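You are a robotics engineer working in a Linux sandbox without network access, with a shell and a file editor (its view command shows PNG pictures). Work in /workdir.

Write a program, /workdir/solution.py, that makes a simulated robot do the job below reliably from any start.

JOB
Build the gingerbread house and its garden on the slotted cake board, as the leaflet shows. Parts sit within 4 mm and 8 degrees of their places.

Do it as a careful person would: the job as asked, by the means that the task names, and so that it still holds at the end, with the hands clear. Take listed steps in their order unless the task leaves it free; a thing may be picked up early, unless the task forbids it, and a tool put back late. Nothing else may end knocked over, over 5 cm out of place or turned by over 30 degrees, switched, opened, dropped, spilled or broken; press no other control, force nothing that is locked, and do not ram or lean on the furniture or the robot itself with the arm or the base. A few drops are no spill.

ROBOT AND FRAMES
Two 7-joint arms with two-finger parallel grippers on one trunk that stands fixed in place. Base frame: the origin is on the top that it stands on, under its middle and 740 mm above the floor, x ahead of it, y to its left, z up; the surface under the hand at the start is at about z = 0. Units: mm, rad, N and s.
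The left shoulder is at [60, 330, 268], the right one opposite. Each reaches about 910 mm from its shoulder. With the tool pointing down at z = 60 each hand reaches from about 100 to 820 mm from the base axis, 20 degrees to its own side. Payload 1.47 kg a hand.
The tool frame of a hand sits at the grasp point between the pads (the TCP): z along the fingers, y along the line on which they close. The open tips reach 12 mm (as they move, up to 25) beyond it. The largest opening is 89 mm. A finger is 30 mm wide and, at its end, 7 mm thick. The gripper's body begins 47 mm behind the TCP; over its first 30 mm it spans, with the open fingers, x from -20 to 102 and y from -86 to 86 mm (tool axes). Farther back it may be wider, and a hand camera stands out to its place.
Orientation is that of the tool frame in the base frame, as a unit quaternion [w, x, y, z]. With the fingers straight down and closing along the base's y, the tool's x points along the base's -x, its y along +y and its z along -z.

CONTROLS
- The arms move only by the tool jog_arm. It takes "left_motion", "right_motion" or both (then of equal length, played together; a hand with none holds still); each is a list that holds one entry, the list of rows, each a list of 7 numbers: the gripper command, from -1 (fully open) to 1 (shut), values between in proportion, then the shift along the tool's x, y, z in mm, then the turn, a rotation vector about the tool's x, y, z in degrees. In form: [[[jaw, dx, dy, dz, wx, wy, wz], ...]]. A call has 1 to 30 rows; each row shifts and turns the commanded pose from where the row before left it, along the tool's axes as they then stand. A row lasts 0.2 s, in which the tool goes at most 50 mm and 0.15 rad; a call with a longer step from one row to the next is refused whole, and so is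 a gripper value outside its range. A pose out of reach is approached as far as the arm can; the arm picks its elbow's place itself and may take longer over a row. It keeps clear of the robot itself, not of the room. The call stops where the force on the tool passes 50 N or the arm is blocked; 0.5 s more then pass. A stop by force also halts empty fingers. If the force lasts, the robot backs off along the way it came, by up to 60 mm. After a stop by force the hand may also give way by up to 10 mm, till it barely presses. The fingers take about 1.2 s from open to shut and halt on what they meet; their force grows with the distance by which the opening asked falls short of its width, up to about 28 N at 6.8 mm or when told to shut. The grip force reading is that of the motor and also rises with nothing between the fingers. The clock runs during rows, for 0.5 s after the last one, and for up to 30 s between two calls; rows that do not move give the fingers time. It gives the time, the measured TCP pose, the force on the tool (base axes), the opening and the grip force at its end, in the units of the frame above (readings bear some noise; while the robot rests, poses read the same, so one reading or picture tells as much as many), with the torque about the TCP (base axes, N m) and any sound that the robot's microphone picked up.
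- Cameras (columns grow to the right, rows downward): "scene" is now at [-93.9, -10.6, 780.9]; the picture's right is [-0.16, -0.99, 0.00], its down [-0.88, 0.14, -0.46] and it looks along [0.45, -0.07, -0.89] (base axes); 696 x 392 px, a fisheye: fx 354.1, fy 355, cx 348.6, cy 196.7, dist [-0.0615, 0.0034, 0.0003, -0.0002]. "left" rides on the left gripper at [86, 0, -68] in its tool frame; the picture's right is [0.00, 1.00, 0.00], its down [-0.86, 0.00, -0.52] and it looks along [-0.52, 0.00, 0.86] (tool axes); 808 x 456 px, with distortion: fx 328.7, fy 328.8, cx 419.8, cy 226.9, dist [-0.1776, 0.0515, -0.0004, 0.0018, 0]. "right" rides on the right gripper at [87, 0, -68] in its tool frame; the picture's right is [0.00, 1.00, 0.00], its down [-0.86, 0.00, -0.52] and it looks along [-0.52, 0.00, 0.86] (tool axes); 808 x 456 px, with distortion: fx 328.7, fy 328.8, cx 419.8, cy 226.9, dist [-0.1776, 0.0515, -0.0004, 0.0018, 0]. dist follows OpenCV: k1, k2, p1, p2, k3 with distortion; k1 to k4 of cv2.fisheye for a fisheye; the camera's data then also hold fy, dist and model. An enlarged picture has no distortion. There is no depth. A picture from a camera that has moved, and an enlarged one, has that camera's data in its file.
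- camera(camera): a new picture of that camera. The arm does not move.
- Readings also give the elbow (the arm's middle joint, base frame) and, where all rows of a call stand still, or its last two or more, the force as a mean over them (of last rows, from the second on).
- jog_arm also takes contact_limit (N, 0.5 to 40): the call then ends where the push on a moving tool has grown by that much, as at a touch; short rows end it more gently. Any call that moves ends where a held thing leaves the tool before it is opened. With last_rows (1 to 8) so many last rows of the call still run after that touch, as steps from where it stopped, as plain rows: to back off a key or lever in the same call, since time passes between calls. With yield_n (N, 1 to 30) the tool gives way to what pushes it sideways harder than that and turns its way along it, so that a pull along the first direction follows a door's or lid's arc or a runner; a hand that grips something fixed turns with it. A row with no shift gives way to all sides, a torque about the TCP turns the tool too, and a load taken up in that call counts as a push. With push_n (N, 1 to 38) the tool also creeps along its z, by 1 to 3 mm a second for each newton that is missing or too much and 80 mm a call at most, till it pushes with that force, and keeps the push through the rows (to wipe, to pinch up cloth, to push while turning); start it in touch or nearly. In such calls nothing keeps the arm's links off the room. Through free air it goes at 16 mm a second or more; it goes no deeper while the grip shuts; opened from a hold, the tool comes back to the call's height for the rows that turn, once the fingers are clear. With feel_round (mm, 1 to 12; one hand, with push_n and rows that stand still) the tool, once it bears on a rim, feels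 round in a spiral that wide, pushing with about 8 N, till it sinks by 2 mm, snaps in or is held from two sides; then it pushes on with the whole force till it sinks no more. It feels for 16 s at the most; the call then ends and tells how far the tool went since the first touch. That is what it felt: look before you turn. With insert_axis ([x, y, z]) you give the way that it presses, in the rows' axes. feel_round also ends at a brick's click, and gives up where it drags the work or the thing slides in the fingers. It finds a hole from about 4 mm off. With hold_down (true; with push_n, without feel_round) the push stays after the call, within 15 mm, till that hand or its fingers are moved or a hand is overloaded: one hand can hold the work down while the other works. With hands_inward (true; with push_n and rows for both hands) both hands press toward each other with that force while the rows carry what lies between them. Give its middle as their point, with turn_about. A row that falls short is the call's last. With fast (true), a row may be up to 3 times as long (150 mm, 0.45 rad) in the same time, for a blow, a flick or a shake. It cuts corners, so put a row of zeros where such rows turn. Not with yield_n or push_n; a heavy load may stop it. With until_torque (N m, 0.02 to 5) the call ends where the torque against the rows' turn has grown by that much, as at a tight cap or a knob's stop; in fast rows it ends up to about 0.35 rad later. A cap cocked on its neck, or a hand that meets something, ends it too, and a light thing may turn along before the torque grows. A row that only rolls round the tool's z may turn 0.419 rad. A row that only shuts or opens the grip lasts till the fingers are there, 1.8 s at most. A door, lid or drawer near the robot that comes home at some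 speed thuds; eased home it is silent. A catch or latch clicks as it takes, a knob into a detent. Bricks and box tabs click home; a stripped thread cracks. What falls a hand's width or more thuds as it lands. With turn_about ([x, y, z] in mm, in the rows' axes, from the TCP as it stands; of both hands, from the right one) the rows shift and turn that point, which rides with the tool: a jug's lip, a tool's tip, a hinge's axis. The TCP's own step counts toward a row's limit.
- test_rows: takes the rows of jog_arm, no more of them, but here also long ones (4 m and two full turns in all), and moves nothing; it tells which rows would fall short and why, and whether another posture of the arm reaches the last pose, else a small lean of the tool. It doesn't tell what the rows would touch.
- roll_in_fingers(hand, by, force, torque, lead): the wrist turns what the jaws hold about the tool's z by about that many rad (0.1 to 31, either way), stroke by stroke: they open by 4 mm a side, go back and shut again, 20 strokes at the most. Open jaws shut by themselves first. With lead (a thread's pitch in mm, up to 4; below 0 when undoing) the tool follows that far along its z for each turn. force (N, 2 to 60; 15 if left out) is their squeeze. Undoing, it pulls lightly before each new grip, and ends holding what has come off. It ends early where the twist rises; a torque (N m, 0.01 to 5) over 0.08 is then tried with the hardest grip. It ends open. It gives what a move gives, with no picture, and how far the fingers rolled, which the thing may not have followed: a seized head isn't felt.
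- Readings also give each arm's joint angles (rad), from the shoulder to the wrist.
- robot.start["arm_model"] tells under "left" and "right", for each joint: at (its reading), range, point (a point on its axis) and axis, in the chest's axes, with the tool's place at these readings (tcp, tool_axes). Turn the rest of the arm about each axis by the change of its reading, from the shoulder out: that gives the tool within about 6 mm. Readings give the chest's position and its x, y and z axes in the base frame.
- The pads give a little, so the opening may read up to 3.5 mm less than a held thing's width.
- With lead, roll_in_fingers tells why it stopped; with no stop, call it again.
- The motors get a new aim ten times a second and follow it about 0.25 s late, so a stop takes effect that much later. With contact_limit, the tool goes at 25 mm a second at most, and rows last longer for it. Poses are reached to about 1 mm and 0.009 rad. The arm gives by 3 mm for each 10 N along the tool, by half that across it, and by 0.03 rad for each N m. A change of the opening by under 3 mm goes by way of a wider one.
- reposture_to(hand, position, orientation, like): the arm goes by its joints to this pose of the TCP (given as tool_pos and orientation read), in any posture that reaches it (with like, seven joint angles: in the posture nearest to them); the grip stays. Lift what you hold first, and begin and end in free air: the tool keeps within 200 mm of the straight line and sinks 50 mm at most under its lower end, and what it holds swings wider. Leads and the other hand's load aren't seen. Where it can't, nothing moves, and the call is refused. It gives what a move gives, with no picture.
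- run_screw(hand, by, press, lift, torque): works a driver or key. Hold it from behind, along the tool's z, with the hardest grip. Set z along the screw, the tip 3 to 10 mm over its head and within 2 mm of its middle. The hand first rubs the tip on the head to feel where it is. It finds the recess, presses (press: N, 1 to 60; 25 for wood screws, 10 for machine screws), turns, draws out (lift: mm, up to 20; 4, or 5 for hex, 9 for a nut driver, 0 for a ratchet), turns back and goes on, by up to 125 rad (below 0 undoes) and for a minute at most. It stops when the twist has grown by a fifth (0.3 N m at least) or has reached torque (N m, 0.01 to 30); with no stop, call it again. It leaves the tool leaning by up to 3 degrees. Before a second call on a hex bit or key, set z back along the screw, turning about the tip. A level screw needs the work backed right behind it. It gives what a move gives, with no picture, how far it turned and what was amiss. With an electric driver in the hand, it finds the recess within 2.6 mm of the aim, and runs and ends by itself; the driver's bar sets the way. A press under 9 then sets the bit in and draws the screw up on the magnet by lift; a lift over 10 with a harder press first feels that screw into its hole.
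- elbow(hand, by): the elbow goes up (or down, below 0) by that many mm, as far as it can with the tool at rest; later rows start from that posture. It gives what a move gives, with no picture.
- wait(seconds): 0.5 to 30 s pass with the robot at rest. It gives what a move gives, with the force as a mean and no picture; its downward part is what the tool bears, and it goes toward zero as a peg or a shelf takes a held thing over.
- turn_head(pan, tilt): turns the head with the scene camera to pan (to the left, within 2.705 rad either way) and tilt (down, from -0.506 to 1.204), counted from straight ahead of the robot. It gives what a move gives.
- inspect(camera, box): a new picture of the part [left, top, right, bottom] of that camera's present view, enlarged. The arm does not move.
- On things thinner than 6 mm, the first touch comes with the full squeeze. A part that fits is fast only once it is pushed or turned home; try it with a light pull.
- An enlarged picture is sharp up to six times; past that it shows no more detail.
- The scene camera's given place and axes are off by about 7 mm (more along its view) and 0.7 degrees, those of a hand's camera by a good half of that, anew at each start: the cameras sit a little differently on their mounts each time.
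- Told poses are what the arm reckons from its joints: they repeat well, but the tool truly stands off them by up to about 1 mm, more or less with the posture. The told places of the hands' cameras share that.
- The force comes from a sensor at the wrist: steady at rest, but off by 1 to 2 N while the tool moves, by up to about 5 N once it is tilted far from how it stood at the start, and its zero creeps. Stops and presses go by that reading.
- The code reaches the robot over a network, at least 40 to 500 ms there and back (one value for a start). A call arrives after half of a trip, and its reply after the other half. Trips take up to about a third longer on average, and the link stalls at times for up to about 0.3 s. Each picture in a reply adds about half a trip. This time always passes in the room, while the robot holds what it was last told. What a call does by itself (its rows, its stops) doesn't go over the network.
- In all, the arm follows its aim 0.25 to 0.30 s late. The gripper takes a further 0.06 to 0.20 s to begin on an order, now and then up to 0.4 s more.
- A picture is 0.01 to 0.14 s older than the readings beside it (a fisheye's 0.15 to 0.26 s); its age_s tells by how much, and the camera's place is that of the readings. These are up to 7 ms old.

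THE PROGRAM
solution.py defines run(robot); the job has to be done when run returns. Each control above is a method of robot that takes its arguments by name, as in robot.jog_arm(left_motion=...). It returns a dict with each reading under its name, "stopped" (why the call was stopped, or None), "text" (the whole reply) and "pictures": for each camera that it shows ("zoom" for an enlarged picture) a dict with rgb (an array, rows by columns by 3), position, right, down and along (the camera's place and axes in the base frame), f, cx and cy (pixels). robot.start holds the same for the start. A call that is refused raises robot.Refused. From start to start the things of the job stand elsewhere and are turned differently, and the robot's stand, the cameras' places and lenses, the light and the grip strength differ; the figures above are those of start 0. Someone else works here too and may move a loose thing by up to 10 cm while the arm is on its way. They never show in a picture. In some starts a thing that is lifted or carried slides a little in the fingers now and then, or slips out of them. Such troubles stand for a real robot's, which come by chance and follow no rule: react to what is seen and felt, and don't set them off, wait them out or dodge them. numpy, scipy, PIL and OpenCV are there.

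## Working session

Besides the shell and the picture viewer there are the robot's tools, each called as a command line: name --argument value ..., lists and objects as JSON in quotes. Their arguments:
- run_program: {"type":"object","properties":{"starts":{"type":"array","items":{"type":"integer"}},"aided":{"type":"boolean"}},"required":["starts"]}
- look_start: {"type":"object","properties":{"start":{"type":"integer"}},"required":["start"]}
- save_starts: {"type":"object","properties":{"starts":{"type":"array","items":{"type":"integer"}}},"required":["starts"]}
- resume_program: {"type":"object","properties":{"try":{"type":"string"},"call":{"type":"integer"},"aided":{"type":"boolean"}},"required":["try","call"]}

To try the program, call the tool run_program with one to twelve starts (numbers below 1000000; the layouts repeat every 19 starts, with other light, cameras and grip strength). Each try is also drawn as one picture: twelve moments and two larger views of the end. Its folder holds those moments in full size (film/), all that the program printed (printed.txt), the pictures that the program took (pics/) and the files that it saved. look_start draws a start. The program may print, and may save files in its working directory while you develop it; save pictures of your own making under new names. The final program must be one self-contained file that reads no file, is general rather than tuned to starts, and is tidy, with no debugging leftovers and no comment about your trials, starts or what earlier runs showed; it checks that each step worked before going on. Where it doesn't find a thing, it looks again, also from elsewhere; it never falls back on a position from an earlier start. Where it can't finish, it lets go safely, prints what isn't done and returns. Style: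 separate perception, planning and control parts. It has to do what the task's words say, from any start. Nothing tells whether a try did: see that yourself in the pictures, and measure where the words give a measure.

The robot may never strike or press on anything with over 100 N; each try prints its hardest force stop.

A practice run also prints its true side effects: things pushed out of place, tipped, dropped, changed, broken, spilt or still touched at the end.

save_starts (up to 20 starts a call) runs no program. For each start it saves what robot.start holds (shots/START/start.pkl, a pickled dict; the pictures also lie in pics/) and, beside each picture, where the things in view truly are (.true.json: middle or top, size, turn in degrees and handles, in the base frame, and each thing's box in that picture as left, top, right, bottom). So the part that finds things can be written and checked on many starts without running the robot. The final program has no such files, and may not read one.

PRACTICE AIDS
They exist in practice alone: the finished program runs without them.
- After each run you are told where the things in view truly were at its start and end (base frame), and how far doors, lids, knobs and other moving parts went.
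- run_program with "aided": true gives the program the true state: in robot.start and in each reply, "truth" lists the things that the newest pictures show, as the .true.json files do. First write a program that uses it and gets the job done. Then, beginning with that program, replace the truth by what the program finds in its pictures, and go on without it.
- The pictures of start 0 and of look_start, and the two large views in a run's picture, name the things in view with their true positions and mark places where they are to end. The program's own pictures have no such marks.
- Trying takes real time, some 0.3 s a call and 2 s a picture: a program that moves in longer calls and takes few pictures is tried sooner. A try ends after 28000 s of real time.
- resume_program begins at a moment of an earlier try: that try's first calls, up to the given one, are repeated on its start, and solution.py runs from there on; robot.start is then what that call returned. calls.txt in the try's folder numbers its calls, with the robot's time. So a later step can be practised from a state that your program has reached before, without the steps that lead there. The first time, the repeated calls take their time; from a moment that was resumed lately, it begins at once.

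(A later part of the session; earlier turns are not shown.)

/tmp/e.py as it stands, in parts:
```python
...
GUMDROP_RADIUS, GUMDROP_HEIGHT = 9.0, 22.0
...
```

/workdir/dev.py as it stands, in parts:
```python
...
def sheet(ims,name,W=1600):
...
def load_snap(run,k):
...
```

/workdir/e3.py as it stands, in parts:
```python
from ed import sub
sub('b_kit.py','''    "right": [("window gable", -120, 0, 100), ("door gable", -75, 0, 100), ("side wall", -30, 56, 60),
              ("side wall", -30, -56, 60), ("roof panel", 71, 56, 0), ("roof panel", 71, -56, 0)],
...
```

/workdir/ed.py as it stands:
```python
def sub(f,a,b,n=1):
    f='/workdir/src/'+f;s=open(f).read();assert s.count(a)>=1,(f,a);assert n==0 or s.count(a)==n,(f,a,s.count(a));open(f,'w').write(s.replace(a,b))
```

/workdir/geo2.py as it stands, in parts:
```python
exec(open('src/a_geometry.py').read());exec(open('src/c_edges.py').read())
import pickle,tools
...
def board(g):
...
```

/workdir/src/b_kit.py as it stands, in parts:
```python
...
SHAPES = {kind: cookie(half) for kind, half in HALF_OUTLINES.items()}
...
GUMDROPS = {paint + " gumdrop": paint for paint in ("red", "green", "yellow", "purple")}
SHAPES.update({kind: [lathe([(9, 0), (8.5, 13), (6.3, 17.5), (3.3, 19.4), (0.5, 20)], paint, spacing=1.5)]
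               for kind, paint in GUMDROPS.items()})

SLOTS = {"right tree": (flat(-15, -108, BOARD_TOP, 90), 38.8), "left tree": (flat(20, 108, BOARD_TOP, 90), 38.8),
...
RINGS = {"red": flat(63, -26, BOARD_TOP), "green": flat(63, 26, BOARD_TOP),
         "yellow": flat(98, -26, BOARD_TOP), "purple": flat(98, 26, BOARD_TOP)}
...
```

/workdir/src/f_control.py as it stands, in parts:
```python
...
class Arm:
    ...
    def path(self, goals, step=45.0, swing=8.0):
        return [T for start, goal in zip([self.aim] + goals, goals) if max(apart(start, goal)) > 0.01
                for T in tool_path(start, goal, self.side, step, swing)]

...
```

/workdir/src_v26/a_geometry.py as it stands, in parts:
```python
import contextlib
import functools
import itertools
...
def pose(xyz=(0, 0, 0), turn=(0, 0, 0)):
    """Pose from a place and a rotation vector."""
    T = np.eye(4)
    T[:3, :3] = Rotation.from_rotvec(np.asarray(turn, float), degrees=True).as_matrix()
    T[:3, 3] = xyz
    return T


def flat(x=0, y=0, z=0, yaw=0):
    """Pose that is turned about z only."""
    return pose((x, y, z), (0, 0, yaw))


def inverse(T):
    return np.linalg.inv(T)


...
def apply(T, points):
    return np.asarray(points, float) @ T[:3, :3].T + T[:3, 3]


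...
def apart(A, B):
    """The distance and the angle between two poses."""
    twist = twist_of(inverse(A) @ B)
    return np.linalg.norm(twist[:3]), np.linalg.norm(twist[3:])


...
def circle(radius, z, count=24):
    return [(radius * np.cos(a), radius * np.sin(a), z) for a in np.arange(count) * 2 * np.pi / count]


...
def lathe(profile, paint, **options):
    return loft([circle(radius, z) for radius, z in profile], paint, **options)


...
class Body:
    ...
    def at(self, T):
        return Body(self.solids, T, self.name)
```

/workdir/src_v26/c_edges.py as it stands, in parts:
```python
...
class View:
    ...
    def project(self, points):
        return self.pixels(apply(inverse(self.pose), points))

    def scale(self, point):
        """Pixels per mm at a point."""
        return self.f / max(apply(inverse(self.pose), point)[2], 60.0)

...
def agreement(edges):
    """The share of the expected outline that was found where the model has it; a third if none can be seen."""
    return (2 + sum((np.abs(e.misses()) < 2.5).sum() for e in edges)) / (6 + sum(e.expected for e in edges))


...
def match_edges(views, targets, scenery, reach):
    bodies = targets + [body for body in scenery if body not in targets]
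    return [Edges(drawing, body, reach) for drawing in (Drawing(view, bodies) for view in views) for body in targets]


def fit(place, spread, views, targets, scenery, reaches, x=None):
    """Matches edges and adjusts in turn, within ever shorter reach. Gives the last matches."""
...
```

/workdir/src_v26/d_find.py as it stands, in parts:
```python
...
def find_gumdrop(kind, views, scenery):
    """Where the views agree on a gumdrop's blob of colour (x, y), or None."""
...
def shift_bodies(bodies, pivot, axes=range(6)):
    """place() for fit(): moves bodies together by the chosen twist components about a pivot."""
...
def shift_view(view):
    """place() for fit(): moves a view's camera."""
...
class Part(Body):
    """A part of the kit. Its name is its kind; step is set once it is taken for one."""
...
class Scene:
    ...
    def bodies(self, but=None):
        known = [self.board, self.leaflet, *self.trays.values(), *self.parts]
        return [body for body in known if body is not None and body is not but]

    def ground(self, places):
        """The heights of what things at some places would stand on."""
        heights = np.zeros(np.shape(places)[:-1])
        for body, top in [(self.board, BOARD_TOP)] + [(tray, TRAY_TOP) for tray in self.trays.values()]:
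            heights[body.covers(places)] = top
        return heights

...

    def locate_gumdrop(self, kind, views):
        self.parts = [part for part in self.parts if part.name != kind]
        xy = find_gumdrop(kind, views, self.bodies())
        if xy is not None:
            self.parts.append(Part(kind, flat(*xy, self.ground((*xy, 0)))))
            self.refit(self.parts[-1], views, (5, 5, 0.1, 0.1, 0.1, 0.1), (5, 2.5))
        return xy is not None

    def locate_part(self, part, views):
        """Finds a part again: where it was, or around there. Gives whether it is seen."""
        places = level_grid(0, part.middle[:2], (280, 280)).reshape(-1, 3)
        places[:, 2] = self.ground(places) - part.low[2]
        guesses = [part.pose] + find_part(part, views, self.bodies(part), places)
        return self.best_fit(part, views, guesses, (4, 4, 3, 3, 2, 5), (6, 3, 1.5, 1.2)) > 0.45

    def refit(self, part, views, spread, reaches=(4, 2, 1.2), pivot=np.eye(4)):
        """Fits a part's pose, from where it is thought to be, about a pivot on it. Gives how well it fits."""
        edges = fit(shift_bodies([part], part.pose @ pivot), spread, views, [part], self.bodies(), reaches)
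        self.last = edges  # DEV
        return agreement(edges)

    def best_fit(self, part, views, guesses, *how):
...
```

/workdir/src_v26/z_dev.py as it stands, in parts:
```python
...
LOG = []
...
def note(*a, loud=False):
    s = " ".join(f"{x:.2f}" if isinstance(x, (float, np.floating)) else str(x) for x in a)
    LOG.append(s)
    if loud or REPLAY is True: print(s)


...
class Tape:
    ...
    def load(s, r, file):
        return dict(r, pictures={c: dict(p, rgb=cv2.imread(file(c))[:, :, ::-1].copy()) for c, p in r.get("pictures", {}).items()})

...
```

```bash
cd /workdir && python3 - <<'E'
from ed import sub
sub('d_find.py','''    def locate_gumdrop(self, kind, views):
        self.parts = [part for part in self.parts if part.name != kind]
        xy = find_gumdrop(kind, views, self.bodies())
        if xy is not None:
            self.parts.append(Part(kind, flat(*xy, self.ground((*xy, 0)))))
            self.refit(self.parts[-1], views, (5, 5, 0.1, 0.1, 0.1, 0.1), (5, 2.5))
        return xy is not None
''','''    def locate_gumdrop(self, kind, views):
        """Finds a gumdrop's place on the table. Gives it, or None."""
        self.parts = [part for part in self.parts if part.name != kind]
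        xy = find_gumdrop(kind, views, self.bodies())
        if xy is None:
            return None
        self.parts.append(Part(kind, flat(*xy, self.ground((*xy, 0)))))
        self.refit(self.parts[-1], views, (5, 5, 0.1, 0.1, 0.1, 0.1), (5, 2.5))
        return self.parts[-1]

    def size_up_gumdrop(self, part, views):
        """Finds out whether a gumdrop that is taken to stand upright does so, or leans, or lies. Gives how well it fits."""
        upright, middle = part.pose, flat(z=GUMDROP_RADIUS)
        for view in views:
            fit(shift_view(view), (0.7, 0.7, 0.1, 0.01, 0.01, 0.01), [view], [part], self.bodies(), (3, 1.5))
        standing = self.refit(part, views, (1, 1, 1, 0.1, 0.1, 0.1), (1.5, 1.2))
        return standing
''')
E
cat > t22.py <<'E'
from dev import *
import sys
def loose(sc,part,views,guess,spread,reaches):
    rest=[v.pose.copy() for v in views]
    part.pose=guess
    mv=shift_bodies([part],guess@flat(z=9))
    def place(x):
        mv(x[:6])
        for v,r,s in zip(views,rest,x[6:].reshape(-1,2)): v.pose=r@flat(*s)
    e=fit(place,list(spread)+[0.5]*2*len(views),views,[part],sc.bodies(),reaches)
    q=agreement(e),[round(float(agreement([k])),2) for k in e]
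    for v,r in zip(views,rest): v.pose=r
    return q
tilt=lambda T: np.degrees(np.arccos(np.clip(T[2,2],-1,1)))
for run in sorted(glob.glob('runs/'+sys.argv[1]+'*')):
    try: d=pickle.load(open(run+'/tape.pkl','rb'))
    except: continue
    out=[]
    for k,s in enumerate(d['snaps']):
        if s['tag'].startswith('placed') and 'gumdrop' in s['tag']:
            sc,vs,tag=load_snap(run,k);p=[p for p in sc.parts if p.name==tag[7:]][0]
            seat=sc.board.pose@RINGS[GUMDROPS[p.name]]
            q0=loose(sc,p,vs,seat,(0.4,0.4,0.4,.1,.1,.1),(1.5,1.2))
            q1=loose(sc,p,vs,seat,(2,2,2,20,20,.1),(5,3,1.5,1.2))
            out.append('%d %.2f/%.2f t%.0f z%.1f'%(k,q0[0],q1[0],tilt(p.pose),p.middle[2]-22))
    print(run[5:],' | '.join(out),flush=True)
E
time python3 t22.py "0[23][36]"
```

```text
023_start100 80 0.93/0.87 t4 z0.8 | 85 0.80/0.81 t3 z0.9 | 90 0.94/0.95 t2 z0.9 | 95 0.89/0.90 t8 z1.1
023_start106 82 0.93/0.89 t3 z0.9 | 87 0.84/0.79 t6 z1.1 | 94 0.96/0.96 t0 z1.1 | 99 0.85/0.92 t8 z1.2
023_start107 82 0.93/0.93 t2 z0.8 | 87 0.87/0.85 t2 z0.9 | 92 0.95/0.94 t1 z1.1 | 98 0.90/0.89 t1 z0.9
023_start108 81 0.94/0.93 t2 z1.0 | 86 0.89/0.88 t9 z1.1
023_start109 80 0.93/0.92 t3 z1.0 | 85 0.83/0.82 t2 z1.1 | 90 0.95/0.95 t2 z0.8 | 95 0.86/0.89 t10 z1.2
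023_start110 80 0.94/0.94 t1 z0.7 | 85 0.90/0.81 t11 z0.8 | 90 0.95/0.90 t4 z1.1 | 95 0.91/0.90 t7 z1.0
023_start112 80 0.91/0.94 t4 z0.9 | 85 0.91/0.92 t4 z1.0
023_start113 80 0.94/0.92 t3 z0.3 | 85 0.89/0.89 t6 z0.9 | 90 0.94/0.96 t0 z1.0 | 95 0.87/0.86 t10 z1.1
026_start108 85 0.83/0.79 t4 z-0.0 | 90 0.86/0.87 t2 z1.0 | 95 0.96/0.96 t2 z0.9 | 100 0.88/0.92 t7 z1.1
026_start112 82 0.89/0.82 t3 z1.0 | 87 0.86/0.86 t2 z1.0 | 92 0.96/0.96 t1 z1.1 | 97 0.85/0.89 t10 z1.2
026_start201 80 0.94/0.90 t5 z0.8 | 87 0.90/0.83 t2 z1.0 | 92 0.95/0.95 t1 z1.0 | 97 0.84/0.92 t7 z1.1
026_start202 82 0.90/0.92 t4 z0.9 | 87 0.83/0.82 t1 z0.9 | 92 0.93/0.92 t1 z1.1 | 98 0.91/0.86 t5 z0.9
026_start203 
026_start204 81 0.94/0.94 t3 z0.9 | 86 0.84/0.88 t4 z1.1 | 91 0.94/0.94 t1 z1.0 | 96 0.85/0.88 t10 z1.2
026_start205 
026_start206 
026_start207 81 0.93/0.94 t2 z0.9 | 86 0.88/0.88 t6 z1.0 | 91 0.96/0.96 t1 z1.0 | 96 0.85/0.86 t8 z1.1
026_start208 84 0.94/0.94 t1 z0.9 | 89 0.86/0.83 t11 z0.5 | 94 0.95/0.94 t0 z0.9 | 101 0.88/0.89 t11 z1.1
033_start210 80 0.91/0.90 t3 z0.9 | 85 0.80/0.86 t8 z1.0
033_start212 92 0.93/0.92 t3 z0.7 | 97 0.74/0.87 t15 z2.3 | 103 0.74/0.91 t22 z2.7 | 108 0.95/0.95 t1 z1.0 | 113 0.49/0.58 t12 z2.9
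033_start214 80 0.93/0.93 t5 z0.8 | 85 0.91/0.93 t1 z0.7 | 90 0.95/0.90 t9 z1.0 | 95 0.90/0.86 t12 z1.1
033_start216 80 0.89/0.90 t5 z0.8 | 85 0.87/0.81 t8 z1.0
033_start217 80 0.91/0.92 t1 z0.9 | 85 0.81/0.83 t8 z0.9 | 90 0.91/0.91 t1 z1.0 | 95 0.88/0.87 t8 z1.1
033_start219 87 0.94/0.94 t3 z0.8 | 92 0.91/0.91 t2 z0.7 | 97 0.93/0.95 t1 z1.0 | 102 0.83/0.88 t10 z1.1
033_start222 82 0.94/0.93 t0 z0.9 | 87 0.90/0.79 t9 z0.9 | 92 0.96/0.95 t3 z0.5 | 97 0.87/0.90 t7 z1.0
033_start223 85 0.93/0.94 t1 z0.8 | 90 0.91/0.84 t12 z1.0 | 95 0.95/0.95 t1 z0.8 | 100 0.88/0.92 t9 z1.1
033_start224 80 0.94/0.89 t1 z0.9 | 85 0.87/0.80 t2 z0.8 | 90 0.96/0.96 t1 z1.1 | 95 0.89/0.90 t9 z1.1
033_start225 80 0.90/0.89 t5 z0.3 | 85 0.84/0.86 t6 z1.0 | 90 0.93/0.90 t9 z1.1 | 95 0.88/0.90 t7 z1.1
real	3m39.409s
user	2m25.994s
sys	0m1.686s
```

```bash
cd /workdir && cat > t23.py <<'E'
from dev import *
import sys
from scipy.optimize import least_squares
# gather edge points of gumdrops: pre views (own camera) and placed views (three cameras)
items=[]
for run in sorted(glob.glob('runs/033*'))[:7]:
    d=pickle.load(open(run+'/tape.pkl','rb'))
    for k,s in enumerate(d['snaps']):
        if s['tag'] in('placed yellow gumdrop','placed red gumdrop','pre red gumdrop','pre yellow gumdrop'):
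            sc,vs,tag=load_snap(run,k);p=[p for p in sc.parts if p.name==tag.split(' ',1)[1]][0]
            if tag.startswith('placed'): p.pose=sc.board.pose@RINGS[GUMDROPS[p.name]]
            for e in match_edges(vs,[p],sc.bodies(),2):
                if len(e.points)>15: items.append((tag[:3],e.view.camera,inverse(e.view.pose)@p.pose,e.view.f,e.view.centre,e.pixels,e.normals,e.points))
pickle.dump(items,open('gum.pkl','wb'))
E
python3 t23.py; cat > t24.py <<'E'
from dev import *
from scipy.optimize import least_squares
items=pickle.load(open('gum.pkl','rb'))
def support(profile,T,f,c,normals):
    V=np.vstack([circle(r,z,48) for r,z in profile]);L=apply(T,V);px=f*L[:,:2]/L[:,2:]+c
    return (px@normals.T).max(0)
def res(profile,out=None):
    R=[]
    for tag,cam,T,f,c,px,n,pts in items:
        sc=f/T[2,3];r=((px*n).sum(1)-support(profile,T,f,c,n))/sc
        s=np.zeros(2)
        for _ in range(3):
            w=1/(1+((r-n@s)/0.3)**2);s=np.linalg.solve((n*w[:,None]).T@n+np.eye(2)*(1 if tag=='pla' else .01),(n*w[:,None]).T@r)
        R.append(r-n@s)
        if out is not None: out+=[(p[2],x,tag=='pla') for p,x in zip(pts,R[-1])]
    return np.concatenate(R)
old=[(9,0),(8.5,13),(6.3,17.5),(3.3,19.4),(0.5,20)]
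o=[];print(np.abs(res(old,o)).mean());o=np.array(o)
for z in (0,1,5,12.9,13.1,17.4,17.6,19.3): 
    pass
for a,b in ((-1,.1),(.1,7),(7,12.9),(12.9,13.1),(13.1,17.4),(17.4,17.6),(17.6,21)):
    for t in (0,1):
        m=o[(o[:,0]>a)&(o[:,0]<=b)&(o[:,2]==t)]
        if len(m): print(a,b,t,len(m),np.median(m[:,1]).round(2))
mk=lambda x:[(x[0],0),(x[1],x[2]),(x[3],x[4]),(x[5],x[6])]
r=least_squares(lambda x:res(mk(x)),[9,8.5,13,6.8,17.8,3.5,20],loss='cauchy',f_scale=.2,diff_step=1e-3);print(r.x,np.abs(r.fun).mean())
E
python3 t24.py; python3 - <<'E'
import sys;sys.path.insert(0,'/workdir')
from dev import *
ims=[]
for k in (60,61,74,48):
    sc,vs,tag=load_snap('033_start212',k);v=vs[0];m=np.array([385,188,8.]);u=v.project(m);r=17*v.scale(m);print(v.scale(m))
    ims.append(cv2.warpAffine(v.raw,np.array([[190/r,0,190-u[0]*190/r],[0,190/r,190-u[1]*190/r]]),(380,380),flags=cv2.INTER_CUBIC))
sheet(ims,'s')
E
```

```text
0.18726546527381815
-1 0.1 0 412 -0.03
0.1 7 0 271 -0.03
0.1 7 1 148 0.31
7 12.9 0 272 -0.03
7 12.9 1 208 0.15
12.9 13.1 0 224 -0.06
12.9 13.1 1 126 -0.07
13.1 17.4 0 147 0.01
13.1 17.4 1 143 0.07
17.4 17.6 0 168 -0.03
17.4 17.6 1 192 0.05
17.6 21 0 12 -0.11
[ 8.9   8.5  12.95  6.43 17.4   2.66 19.5 ] 0.18294008586855925
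1.8213350458468773
2.4946394647778054
1.3084748090596117
1.9523332962782853
```

View /workdir/v/s.png

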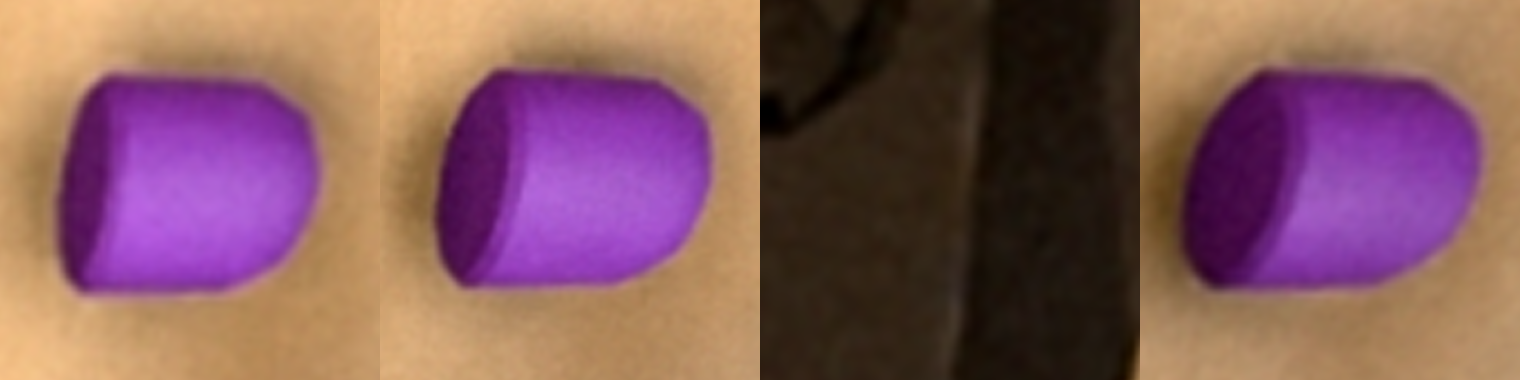

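```bash
cd /workdir && cat > t25.py <<'E'
from dev import *
from scipy.optimize import least_squares
prof=[(7.8,0),(9,1.2),(8.5,14),(6.4,18.4),(2.7,20)]
SHAPES['purple gumdrop']=[lathe(prof,'purple',spacing=1.0)]
V=[]
for k in (48,49,57,58,59,60,61,109,110):
    sc,vs,tag=load_snap('033_start212',k);V.append(vs[0])
p=Part('purple gumdrop',np.eye(4));best=None
for yaw in range(0,360,45):
    p.pose=flat(385,188,8.8,yaw)@pose(turn=(0,92,0))@flat(z=-9)
    rest=[v.pose.copy() for v in V];mv=shift_bodies([p],p.pose@flat(z=9))
    def place(x):
        mv(x[:6])
        for v,r,s in zip(V,rest,x[6:].reshape(-1,2)): v.pose=r@flat(*s)
    e=fit(place,[3,3,1,20,20,.1]+[1]*2*len(V),V,[p],[],(5,3,1.5,1.2))
    q=agreement(e);print(yaw,q,p.pose[:3,2],p.pose[:3,3])
    if not best or q>best[0]: best=q,[('lie',k.view.camera,inverse(k.view.pose)@p.pose,k.view.f,k.view.centre,k.pixels,k.normals,k.points) for k in e]
    for v,r in zip(V,rest): v.pose=r
items=pickle.load(open('gum.pkl','rb'))+best[1]*4
def support(profile,T,f,c,normals):
    V=np.vstack([circle(r,z,48) for r,z in profile]);L=apply(T,V);px=f*L[:,:2]/L[:,2:]+c
    return (px@normals.T).max(0)
def res(profile):
    R=[]
    for tag,cam,T,f,c,px,n,pts in items:
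        sc=f/T[2,3];r=((px*n).sum(1)-support(profile,T,f,c,n))/sc
        s=np.zeros(2)
        for _ in range(3):
            w=1/(1+((r-n@s)/0.3)**2);s=np.linalg.solve((n*w[:,None]).T@n+np.eye(2)*(3 if tag=='pla' else .01),(n*w[:,None]).T@r)
        R+=[r-n@s,s*(1.7 if tag=='pla' else 0)]
    return np.concatenate(R)
mk=lambda x:[(x[7],0),(x[0],x[8]),(x[1],x[2]),(x[3],x[4]),(x[5],x[6])]
print(np.abs(res(prof)).mean())
r=least_squares(lambda x:res(mk(x)),[9,8.5,14,6.4,18.4,2.7,20,7.8,1.2],loss='cauchy',f_scale=.2,diff_step=1e-3);print(np.round(mk(r.x),2).tolist(),np.abs(r.fun).mean())
E
python3 t25.py; python3 -c "
import json;print([t for t in json.load(open('/workdir/shots/0/000_scene.true.json')) if 'gum' in t['name']])" 2>&1 | cut -c1-400; ls shots/0
```

```text
0 0.8009188361408882 [ 0.98 -0.07  0.19] [377.48 188.57   6.67]
45 0.6986899563318777 [ 0.97  0.23 -0.03] [377.02 185.78   8.46]
90 0.44903988183161003 [0.32 0.91 0.25] [384.7  178.07   5.45]
135 0.9940029985007496 [-1.    0.03 -0.04] [394.43 187.51   9.14]
180 0.9940564635958395 [-1.    0.02 -0.03] [394.3  187.61   8.79]
225 0.9049773755656109 [-1.   -0.04 -0.05] [394.74 187.96   9.66]
270 0.4494047619047619 [ 0.12 -0.98 -0.14] [384.76 197.75   6.34]
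315 0.7905918057663126 [ 0.98 -0.11  0.18] [377.63 188.85   6.88]
0.14313832422477857
[[7.84, 0.0], [8.87, 1.06], [8.46, 13.97], [6.35, 18.17], [-2.74, 20.15]] 0.1230979098543427
Traceback (most recent call last):
  File "<string>", line 2, in <module>
    import json;print([t for t in json.load(open('/workdir/shots/0/000_scene.true.json')) if 'gum' in t['name']])
                                            ~~~~^^^^^^^^^^^^^^^^^^^^^^^^^^^^^^^^^^^^^^^^
FileNotFoundError: [Errno 2] No such file or directory: '/workdir/shots/0/000_scene.true.json'
pics
start.pkl
```

```bash
cd /workdir && python3 - <<'E'
from ed import sub
sub('b_kit.py','''SHAPES.update({kind: [lathe([(9, 0), (8.5, 13), (6.3, 17.5), (3.3, 19.4), (0.5, 20)], paint, spacing=1.5)]
               for kind, paint in GUMDROPS.items()})
''','''LYING = {"lying " + kind: paint for kind, paint in GUMDROPS.items()}
GUMDROP_PROFILE = [(7.8, 0), (8.9, 1.1), (8.5, 14), (6.35, 18.2), (2.7, 20)]
ON_ITS_SIDE = pose((-7, 0, 8.7), (0, 92, 0))
SHAPES.update({kind: [lathe(GUMDROP_PROFILE, paint, at=ON_ITS_SIDE if kind in LYING else np.eye(4), spacing=1.5)]
               for kind, paint in {**GUMDROPS, **LYING}.items()})
''')
s=open('src/d_find.py').read()
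a=s.index('    def locate_gumdrop(');b=s.index('    def locate_part(')
s=s[:a]+'''    def locate_gumdrop(self, kind, views, close_views):
        """Finds a gumdrop, standing or lying, with the help of close_views(place). Gives whether it is seen."""
        self.parts = [part for part in self.parts if not part.name.endswith(kind)]
        xy = find_gumdrop(kind, views, self.bodies())
        if xy is None:
            return False
        ground = self.ground((*xy, 0))
        part = Part(kind, flat(*xy, ground))
        self.refit(part, views, (5, 5, 0.1, 0.1, 0.1, 0.1), (5, 2.5))
        self.size_up(part, close_views(part.middle))
        axis = part.pose[:3, 2]
        if axis[2] < 0.7:
            part = Part("lying " + kind, flat(*part.middle[:2], ground, np.degrees(np.arctan2(axis[1], axis[0]))) @ flat(-3))
        self.parts.append(part)
        return True

    def size_up(self, part, views):
        """Fits a gumdrop that is thought to stand upright, and may lean or lie instead. Gives how well it fits."""
        centre, reaches, margin = flat(z=9), (5, 3, 1.5, 1.2), 0.08
        best = self.refit(part, views, (2, 2, 0.4, 0.1, 0.1, 0.1), reaches[1:], slack=0.5) + margin
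        best_pose = upright = part.pose
        note("  standing", best - margin, [(round(float(agreement([e])), 2), e.expected) for e in self.last])  # DEV
        for turn in [np.eye(4)] + [flat(yaw=yaw) @ pose(turn=(0, 90, 0)) for yaw in range(0, 360, 45)]:
            if best > 0.92:
                break
            part.pose = upright @ centre @ turn @ inverse(centre)
            quality = self.refit(part, views, (3, 3, 2, 20, 20, 0.1), reaches, centre, slack=0.5)
            note("  other", quality, part.pose[:3, 2], part.middle - part.at(upright).middle)  # DEV
            if quality > best and apart(upright, part.pose)[1] > 10:
                best, best_pose = quality, part.pose
        part.pose = best_pose
        return best

'''+s[b:]
open('src/d_find.py','w').write(s)
sub('d_find.py','''    def refit(self, part, views, spread, reaches=(4, 2, 1.2), pivot=np.eye(4)):
        """Fits a part's pose, from where it is thought to be, about a pivot on it. Gives how well it fits."""
        edges = fit(shift_bodies([part], part.pose @ pivot), spread, views, [part], self.bodies(), reaches)
        self.last = edges  # DEV
        return agreement(edges)
''','''    def refit(self, part, views, spread, reaches=(4, 2, 1.2), pivot=np.eye(4), slack=0.0):
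        """Fits a part's pose, from where it is thought to be, about a pivot on it. Gives how well it fits.

        Each view may be off by the slack.
        """
        shift_part = shift_bodies([part], part.pose @ pivot)
        loose = [copy.copy(view) for view in views]

        def place(x):
            shift_part(x[:6])
            for view, firm, shift in zip(loose, views, x[6:].reshape(-1, 2)):
                view.pose = firm.pose @ flat(*shift)

        edges = fit(place, [*spread] + [slack] * 2 * len(views) * (slack > 0), loose, [part], self.bodies(), reaches)
        self.last = edges  # DEV
        return agreement(edges)
''')
sub('a_geometry.py','import functools','import copy\nimport functools')
E
cat > t22.py <<'E'
from dev import *
import sys
tilt=lambda T: np.degrees(np.arccos(np.clip(T[2,2],-1,1)))
for run in sorted(glob.glob('runs/'+sys.argv[1]+'*')):
    try: d=pickle.load(open(run+'/tape.pkl','rb'))
    except: continue
    out=[]
    for k,s in enumerate(d['snaps']):
        if s['tag'].startswith('placed') and 'gumdrop' in s['tag']:
            sc,vs,tag=load_snap(run,k);p=[p for p in sc.parts if p.name==tag[7:]][0]
            p.pose=seat=sc.board.pose@RINGS[GUMDROPS[p.name]];LOG.clear()
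            q=sc.size_up(p,vs)
            out.append('%d %s>%.2f n%d t%.0f d%.1f'%(k,LOG[0].split()[1],q,len(LOG),tilt(p.pose),np.linalg.norm(p.middle-p.at(seat).middle)))
    print(run[5:],' | '.join(out),flush=True)
E
python3 t22.py 033 > o0.txt & python3 t22.py "02[36]" > o1.txt; wait; cat o0.txt o1.txt
```

```text
033_start210 80 0.92>1.00 n1 t0 d0.3 | 85 0.80>0.88 n10 t0 d0.3
033_start212 92 0.90>0.98 n1 t0 d0.5 | 97 0.75>0.87 n10 t16 d1.7 | 103 0.78>0.91 n10 t23 d2.2 | 108 0.95>1.03 n1 t0 d0.4 | 113 0.62>0.95 n6 t94 d1.5
033_start214 80 0.93>1.01 n1 t0 d0.5 | 85 0.91>0.99 n1 t0 d0.6 | 90 0.95>1.03 n1 t0 d0.2 | 95 0.86>0.94 n1 t0 d0.6
033_start216 80 0.90>0.98 n1 t0 d0.6 | 85 0.79>0.87 n10 t0 d0.7
033_start217 80 0.93>1.01 n1 t0 d0.4 | 85 0.83>0.91 n10 t0 d0.3 | 90 0.91>0.99 n1 t0 d0.5 | 95 0.89>0.97 n1 t0 d0.5
033_start219 87 0.94>1.02 n1 t0 d0.4 | 92 0.93>1.01 n1 t0 d0.5 | 97 0.95>1.03 n1 t0 d0.6 | 102 0.84>0.92 n1 t0 d0.7
033_start222 82 0.93>1.01 n1 t0 d0.3 | 87 0.89>0.97 n1 t0 d0.5 | 92 0.95>1.03 n1 t0 d0.7 | 97 0.89>0.97 n1 t0 d0.4
033_start223 85 0.94>1.02 n1 t0 d0.2 | 90 0.86>0.94 n1 t0 d0.4 | 95 0.95>1.03 n1 t0 d0.7 | 100 0.84>0.92 n10 t0 d0.6
033_start224 80 0.90>0.98 n1 t0 d0.6 | 85 0.83>0.91 n10 t0 d0.6 | 90 0.96>1.04 n1 t0 d0.7 | 95 0.87>0.95 n1 t0 d0.3
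033_start225 80 0.87>0.95 n1 t0 d0.3 | 85 0.78>0.86 n10 t0 d0.7 | 90 0.93>1.01 n1 t0 d0.5 | 95 0.84>0.92 n1 t0 d0.2
023_start100 80 0.91>0.99 n1 t0 d0.3 | 85 0.78>0.86 n10 t0 d0.4 | 90 0.95>1.03 n1 t0 d0.7 | 95 0.88>0.96 n1 t0 d0.6
023_start106 82 0.93>1.01 n1 t0 d0.5 | 87 0.82>0.90 n10 t0 d0.5 | 94 0.96>1.04 n1 t0 d0.3 | 99 0.87>0.95 n1 t0 d0.2
023_start107 82 0.93>1.01 n1 t0 d0.4 | 87 0.85>0.93 n1 t0 d0.5 | 92 0.94>1.02 n1 t0 d0.5 | 98 0.91>0.99 n1 t0 d0.7
023_start108 81 0.94>1.02 n1 t0 d0.5 | 86 0.85>0.93 n1 t0 d0.6
023_start109 80 0.93>1.01 n1 t0 d0.2 | 85 0.83>0.91 n10 t0 d0.4 | 90 0.95>1.03 n1 t0 d0.7 | 95 0.85>0.93 n1 t0 d0.4
023_start110 80 0.93>1.01 n1 t0 d0.7 | 85 0.88>0.95 n1 t0 d0.6 | 90 0.95>1.03 n1 t0 d0.7 | 95 0.92>1.00 n1 t0 d0.4
023_start112 80 0.94>1.02 n1 t0 d0.4 | 85 0.89>0.97 n1 t0 d0.1
023_start113 80 0.92>1.00 n1 t0 d0.3 | 85 0.88>0.95 n1 t0 d0.7 | 90 0.96>1.04 n1 t0 d0.5 | 95 0.89>0.97 n1 t0 d0.5
026_start108 85 0.82>0.90 n10 t0 d0.3 | 90 0.88>0.95 n1 t0 d0.4 | 95 0.96>1.04 n1 t0 d0.4 | 100 0.87>0.95 n1 t0 d0.2
026_start112 82 0.85>0.93 n1 t0 d0.7 | 87 0.85>0.93 n1 t0 d0.5 | 92 0.96>1.04 n1 t0 d0.6 | 97 0.89>0.97 n1 t0 d0.6
026_start201 80 0.93>1.01 n1 t0 d0.3 | 87 0.86>0.94 n1 t0 d0.2 | 92 0.93>1.01 n1 t0 d0.8 | 97 0.84>0.92 n1 t0 d0.5
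026_start202 82 0.89>0.97 n1 t0 d0.2 | 87 0.83>0.91 n10 t0 d0.5 | 92 0.92>1.00 n1 t0 d0.7 | 98 0.91>0.99 n1 t0 d0.2
026_start203 
026_start204 81 0.94>1.02 n1 t0 d0.2 | 86 0.84>0.92 n10 t0 d0.5 | 91 0.94>1.02 n1 t0 d0.6 | 96 0.84>0.92 n1 t0 d0.5
026_start205 
026_start206 
026_start207 81 0.93>1.01 n1 t0 d0.1 | 86 0.87>0.95 n1 t0 d0.4 | 91 0.95>1.03 n1 t0 d0.7 | 96 0.84>0.92 n10 t0 d0.2
026_start208 84 0.94>1.02 n1 t0 d0.1 | 89 0.87>0.95 n1 t0 d0.4 | 94 0.96>1.04 n1 t0 d0.6 | 101 0.88>0.96 n1 t0 d0.3
```

```bash
cd /workdir && ls && wc -l src/*.py && cat src/a_geometry.py src/b_kit.py
```

```text
build.py
colours.pkl
dev.py
e1.py
e2.py
e3.py
ed.py
exp1.py
exp2.py
exp3.py
explib.py
geo1.py
geo10.py
geo11.py
geo2.py
geo3.py
geo4.py
geo5.py
geo6.py
geo7.py
geo8.py
geo9.py
grips.pkl
gum.pkl
o0.txt
o1.txt
pics
runs
shots
solution.py
src
src_v19
src_v26
st.py
st2.py
st3.py
start0
t1.py
t10.py
t11.py
t12.py
t13.py
t14.py
t15.py
t16.py
t17.py
t18.py
t19.py
t2.py
t20.py
t21.py
t22.py
t23.py
t24.py
t25.py
t3.py
t4.py
t5.py
t6.py
t7.py
t8.py
t9.py
tools.py
v
x1.py
  156 src/a_geometry.py
  126 src/b_kit.py
  274 src/c_edges.py
  375 src/d_find.py
  285 src/e_plan.py
  122 src/f_control.py
  317 src/g_build.py
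   99 src/z_dev.py
 1754 total
import contextlib
import copy
import functools
import itertools
from collections import namedtuple

import cv2
import numpy as np
from scipy.ndimage import map_coordinates
from scipy.spatial import cKDTree
from scipy.spatial.transform import Rotation

# ============================================================================
# Geometry: poses are 4 x 4 matrices, lengths mm, angles degrees
# ============================================================================


def pose(xyz=(0, 0, 0), turn=(0, 0, 0)):
    """Pose from a place and a rotation vector."""
    T = np.eye(4)
    T[:3, :3] = Rotation.from_rotvec(np.asarray(turn, float), degrees=True).as_matrix()
    T[:3, 3] = xyz
    return T


def flat(x=0, y=0, z=0, yaw=0):
    """Pose that is turned about z only."""
    return pose((x, y, z), (0, 0, yaw))


def inverse(T):
    return np.linalg.inv(T)


def moved(T, shift):
    """T shifted along the base's axes."""
    return pose(shift) @ T


def raised(T, height):
    return moved(T, (0, 0, height))


def apply(T, points):
    return np.asarray(points, float) @ T[:3, :3].T + T[:3, 3]


def turn_of(T):
    return Rotation.from_matrix(T[:3, :3]).as_rotvec(degrees=True)


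def twist_of(T):
    """The six numbers that pose() makes T from."""
    return np.r_[T[:3, 3], turn_of(T)]


def apart(A, B):
    """The distance and the angle between two poses."""
    twist = twist_of(inverse(A) @ B)
    return np.linalg.norm(twist[:3]), np.linalg.norm(twist[3:])


def yaw_of(T):
    return np.degrees(np.arctan2(T[1, 0], T[0, 0]))


def wrap(angle, period=360.0):
    return (angle + period / 2) % period - period / 2


def unit(v):
    v = np.asarray(v, float)
    return v / (np.linalg.norm(v, axis=-1, keepdims=True) + 1e-12)


class Solid:
    """A closed polyhedron of one paint, with sample points along its edges."""

    def __init__(self, vertices, faces, paint, rounding=0.0, spacing=2.0):
        self.vertices = np.asarray(vertices, float)
        self.paint, self.rounding = paint, rounding
        areas = np.array([np.cross(self.vertices[f], np.roll(self.vertices[f], -1, 0)).sum(0) for f in faces])
        if sum(a @ self.vertices[f[0]] for a, f in zip(areas, faces)) < 0:
            faces, areas = [f[::-1] for f in faces], -areas
        self.faces, self.normals = faces, unit(areas)
        self.offsets = np.array([n @ self.vertices[f[0]] for n, f in zip(self.normals, faces)])
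        owner = {(a, b): k for k, f in enumerate(faces) for a, b in zip(f, f[1:] + f[:1])}
        samples = []
        for (a, b), k in owner.items():
            if a < b and self.normals[k] @ self.normals[owner[b, a]] < 0.9999:
                start, span = self.vertices[a], self.vertices[b] - self.vertices[a]
                count = max(1, int(np.linalg.norm(span) / spacing))
                samples += [(start + span * (i + 0.5) / count, unit(span), self.normals[k], self.normals[owner[b, a]])
                            for i in range(count)]
        self.points, self.tangents, self.side_a, self.side_b = np.array(samples).transpose(1, 0, 2)


def loft(loops, paint, closed=False, at=np.eye(4), **options):
    """Solid through loops of equally many points; closed joins the last to the first."""
    n, count = len(loops[0]), len(loops)
    faces = [[k * n + i, k * n + (i + 1) % n, (k + 1) % count * n + (i + 1) % n, (k + 1) % count * n + i]
             for k in range(count if closed else count - 1) for i in range(n)]
    if not closed:
        faces += [list(range(n))[::-1], list(range((count - 1) * n, count * n))]
    return Solid(apply(at, np.vstack(loops)), faces, paint, **options)


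def rectangle(length, width, z):
    return [(sx * length / 2, sy * width / 2, z) for sx, sy in ((1, 1), (-1, 1), (-1, -1), (1, -1))]


def circle(radius, z, count=24):
    return [(radius * np.cos(a), radius * np.sin(a), z) for a in np.arange(count) * 2 * np.pi / count]


def block(length, width, low, high, paint, **options):
    return loft([rectangle(length, width, low), rectangle(length, width, high)], paint, **options)


def lathe(profile, paint, **options):
    return loft([circle(radius, z) for radius, z in profile], paint, **options)


def rod(start, end, radius, paint):
    axis = np.asarray(end) - start
    lean = Rotation.align_vectors([axis], [(0, 0, 1)])[0].as_rotvec(degrees=True)
    ends = [circle(radius, z, 10) for z in (-radius / 2, np.linalg.norm(axis) + radius / 2)]
    return loft(ends, paint, at=pose(start, lean), spacing=1000)


class Body:
    """Solids that move together, with their pose in the base frame."""

    def __init__(self, solids, at=np.eye(4), name=""):
        self.solids, self.pose, self.name = solids, at.copy(), name
        corners = np.vstack([solid.vertices for solid in solids])
        self.low, self.high = corners.min(0), corners.max(0)

    @property
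    def middle(self):
        return apply(self.pose, (self.low + self.high) / 2)

    def box(self, margin=0.0):
        """The corners of the box around it."""
        return apply(self.pose, list(itertools.product(*zip(self.low - margin, self.high + margin))))

    def covers(self, places):
        """Whether places lie within its outline, as seen from above."""
        return (np.abs(apply(inverse(self.pose), places)[..., :2]) < self.high[:2]).all(-1)

    def points(self):
        """Points along all its edges."""
        return apply(self.pose, np.vstack([solid.points for solid in self.solids]))

    def at(self, T):
        return Body(self.solids, T, self.name)


# ============================================================================
# The kit: shapes of the board, the trays and the parts, and the leaflet's places
# ============================================================================

SIGNS = {"left": 1, "right": -1}
THICKNESS = 7.0
BOARD_TOP = 12.0
TRAY_TOP = 4.3
PITCH = 40.0
NOTCH = (64.3, 53.6)
KNOB_RADIUS, KNOB_TOP = 10.0, 21.0

GABLE = [(54.7, 0), (54.8, 39.9), (70.9, 48.1), (77.5, 55.6), (71.4, 60.8), NOTCH, (3.6, 104.5)]
HALF_OUTLINES = {
    "window gable": GABLE,
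    "door gable": [(9.5, 52), (15, 39.5), (15, 0)] + GABLE,
    "side wall": [(42.4, 0), (42.4, 60.2)],
    "heart": [(10, 0), (11, 1.5), (11, 11.5), (6.4, 15.6), (15.9, 26.1), (19.5, 31.2), (19.8, 36.5), (18, 41.2),
              (13.3, 44.3), (8, 45), (3.2, 42.8), (0, 39.2)],
    "door": [(12.3, 0), (13.4, 1.5), (13.4, 39), (7.8, 47.7)],
    "tree foot": [(15, 0), (15, 12), (27, 12), (15.5, 34), (22, 34), (11, 62), (6, 62), (3.9, 58.7), (3.9, 36)],
    "tree top": [(3.9, 24), (3.9, 3.3), (5.8, 0), (27, 0), (15.5, 22), (22, 22), (10, 50), (15, 50), (1.9, 77.8)],
    "fence": [(33.7, 0), (35, 1.5), (35, 29), (28, 36.8), (21, 28.8), (14, 36.8), (7, 28.8), (0, 36.8)],
}


def cookie(half):
    """An upright part from its right half: x across, y through it, z up from its foot."""
    outline = list(half) + [(-x, z) for x, z in half[::-1] if x > 0]
    return [loft([[(x, y, z) for x, z in outline] for y in (-THICKNESS / 2, THICKNESS / 2)], "brown", rounding=0.8,
                 spacing=1.5)]


SHAPES = {kind: cookie(half) for kind, half in HALF_OUTLINES.items()}
SHAPES["roof panel"] = [block(124, 82, 0, THICKNESS, "brown", rounding=0.8),
                        lathe([(KNOB_RADIUS, THICKNESS), (KNOB_RADIUS, 18), (8, KNOB_TOP)], "red")]
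SHAPES["peppermint stick"] = [lathe([(5, -60), (6, -59), (6, 59), (5, 60)], "sugar", at=pose(turn=(0, 90, 0)))]
GUMDROPS = {paint + " gumdrop": paint for paint in ("red", "green", "yellow", "purple")}
LYING = {"lying " + kind: paint for kind, paint in GUMDROPS.items()}
GUMDROP_PROFILE = [(7.8, 0), (8.9, 1.1), (8.5, 14), (6.35, 18.2), (2.7, 20)]
ON_ITS_SIDE = pose((-7, 0, 8.7), (0, 92, 0))
SHAPES.update({kind: [lathe(GUMDROP_PROFILE, paint, at=ON_ITS_SIDE if kind in LYING else np.eye(4), spacing=1.5)]
               for kind, paint in {**GUMDROPS, **LYING}.items()})

SLOTS = {"right tree": (flat(-15, -108, BOARD_TOP, 90), 38.8), "left tree": (flat(20, 108, BOARD_TOP, 90), 38.8),
         "heart": (flat(43, -70, BOARD_TOP, 90), 30.8), "door": (flat(26, 25, BOARD_TOP, 25), 35.8),
         "right fence": (flat(96, -94, BOARD_TOP, 90), 78.8), "left fence": (flat(96, 94, BOARD_TOP, 90), 78.8)}
RINGS = {"red": flat(63, -26, BOARD_TOP), "green": flat(63, 26, BOARD_TOP),
         "yellow": flat(98, -26, BOARD_TOP), "purple": flat(98, 26, BOARD_TOP)}
HOUSE = flat(-50, 0, BOARD_TOP)


def board_shape():
    """The board; its x points from the house to the garden's gate."""
    def frame(length, width, height, at):
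        loops = [rectangle(length - 2 * inset, width - 2 * inset, z)
                 for inset, z in ((0, 0), (0, height), (1.2, height), (4, height - 1.4), (4, 0))]
        return loft(loops, "white", closed=True, at=at, spacing=3)

    floor = [rectangle(85.4, 95.4, 0), rectangle(85.4, 95.4, 9.5), rectangle(82.4, 92.4, 11)]
    ring = [circle(radius, z) for radius, z in ((12.55, 0), (12.55, 5.3), (11.5, 5.3), (9.63, 4.15), (9.63, 0))]
    return ([block(230, 280, 0, BOARD_TOP, "blue", rounding=2.5, spacing=4), frame(108.5, 118.8, 10.4, HOUSE),
             loft(floor, "white", at=HOUSE, spacing=3)]
            + [frame(length, 15.6, 9, at) for at, length in SLOTS.values()]
            + [loft(ring, "white", closed=True, at=at, spacing=9) for at in RINGS.values()])


# What each tray holds: kind, x, y and the length of the rails that it stands between.
TRAY_CONTENTS = {
    "right": [("window gable", -125, 0, 100), ("door gable", -80, 0, 100), ("side wall", -35, 56, 60),
              ("side wall", -35, -56, 60), ("roof panel", 66, 56, 0), ("roof panel", 66, -56, 0)],
    "left": [("heart", 10, 50, 32), ("door", 10, -50, 32), ("peppermint stick", 58, 0, 0),
             ("tree foot", -80, -50, 36), ("tree foot", -80, 50, 36), ("tree top", -125, -50, 52),
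             ("tree top", -125, 50, 52), ("fence", -35, -54, 60), ("fence", -35, 54, 60)],
}


def tray_shape(side):
    def rounded(inset, z):
        corners = rectangle(298 - 32, 238 - 32, z)
        return [(x + (16 - inset) * np.cos(a), y + (16 - inset) * np.sin(a), z) for k, (x, y, _) in enumerate(corners)
                for a in (k + np.linspace(0, 1, 4)) * np.pi / 2]

    solids = [loft([rounded(3, 0), rounded(0, 12), rounded(3, 12), rounded(6, TRAY_TOP)], "tray", spacing=4)]
    for kind, x, y, rail in TRAY_CONTENTS[side]:
        if rail:
            solids += [block(6, rail, TRAY_TOP, TRAY_TOP + 10, "wood", at=flat(x + dx, y)) for dx in (-7, 7)]
        elif kind == "peppermint stick":
            solids += [block(22, 8, TRAY_TOP, TRAY_TOP + 8, "wood", at=flat(x, y + dy)) for dy in (-40, 40)]
    return solids


def place_on_tray(kind, x, y):
    if kind == "roof panel":
        return flat(x, y, TRAY_TOP)
    return flat(x, y, 17 if kind == "peppermint stick" else TRAY_TOP, 90)


def leaflet_shape():
    """The leaflet on its stand; it faces along x."""
    sheet = pose((92, 0, 0), (0, -25, 0))
    return ([block(185, 424, 0, 4, "paper", spacing=10)]
            + [block(4, 424, z, z + 30, "paper", at=sheet, spacing=10) for z in range(0, 300, 30)])


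def fingertip_reach(opening):
    """How far the fingertips stand beyond the TCP; the fingers swing on links."""
    return np.sqrt(53.5 ** 2 - (opening / 2 - 10) ** 2) - 28.9


@functools.lru_cache(maxsize=None)
def gripper_shape(opening):
    """The hand, in its tool frame."""
    tip, pad = fingertip_reach(opening), opening / 2
    solids = [block(60, 104, -150, -47, "shell", at=flat(2)), block(25, 32, -118, -82, "black", at=flat(-42.5)),
              block(34, 25, -98, -66, "black", at=flat(90))]
    for side in (1, -1):
        def section(inner, outer, z, half_width=15.0):
            return [(x, side * (pad + y), z) for x, y in ((half_width, inner), (-half_width, inner),
                                                          (-half_width, outer), (half_width, outer))]
        solids += [loft([section(0, 7, tip, 13), section(0, 7, tip - 2), section(0, 7, tip - 40)], "black"),
                   loft([section(7, 12, tip - 14), section(7, 12, tip - 40)], "black"),
                   loft([section(0, 12, tip - 40), section(0, 32, tip - 60), section(10, 46, tip - 70)], "black")]
    return solids
```

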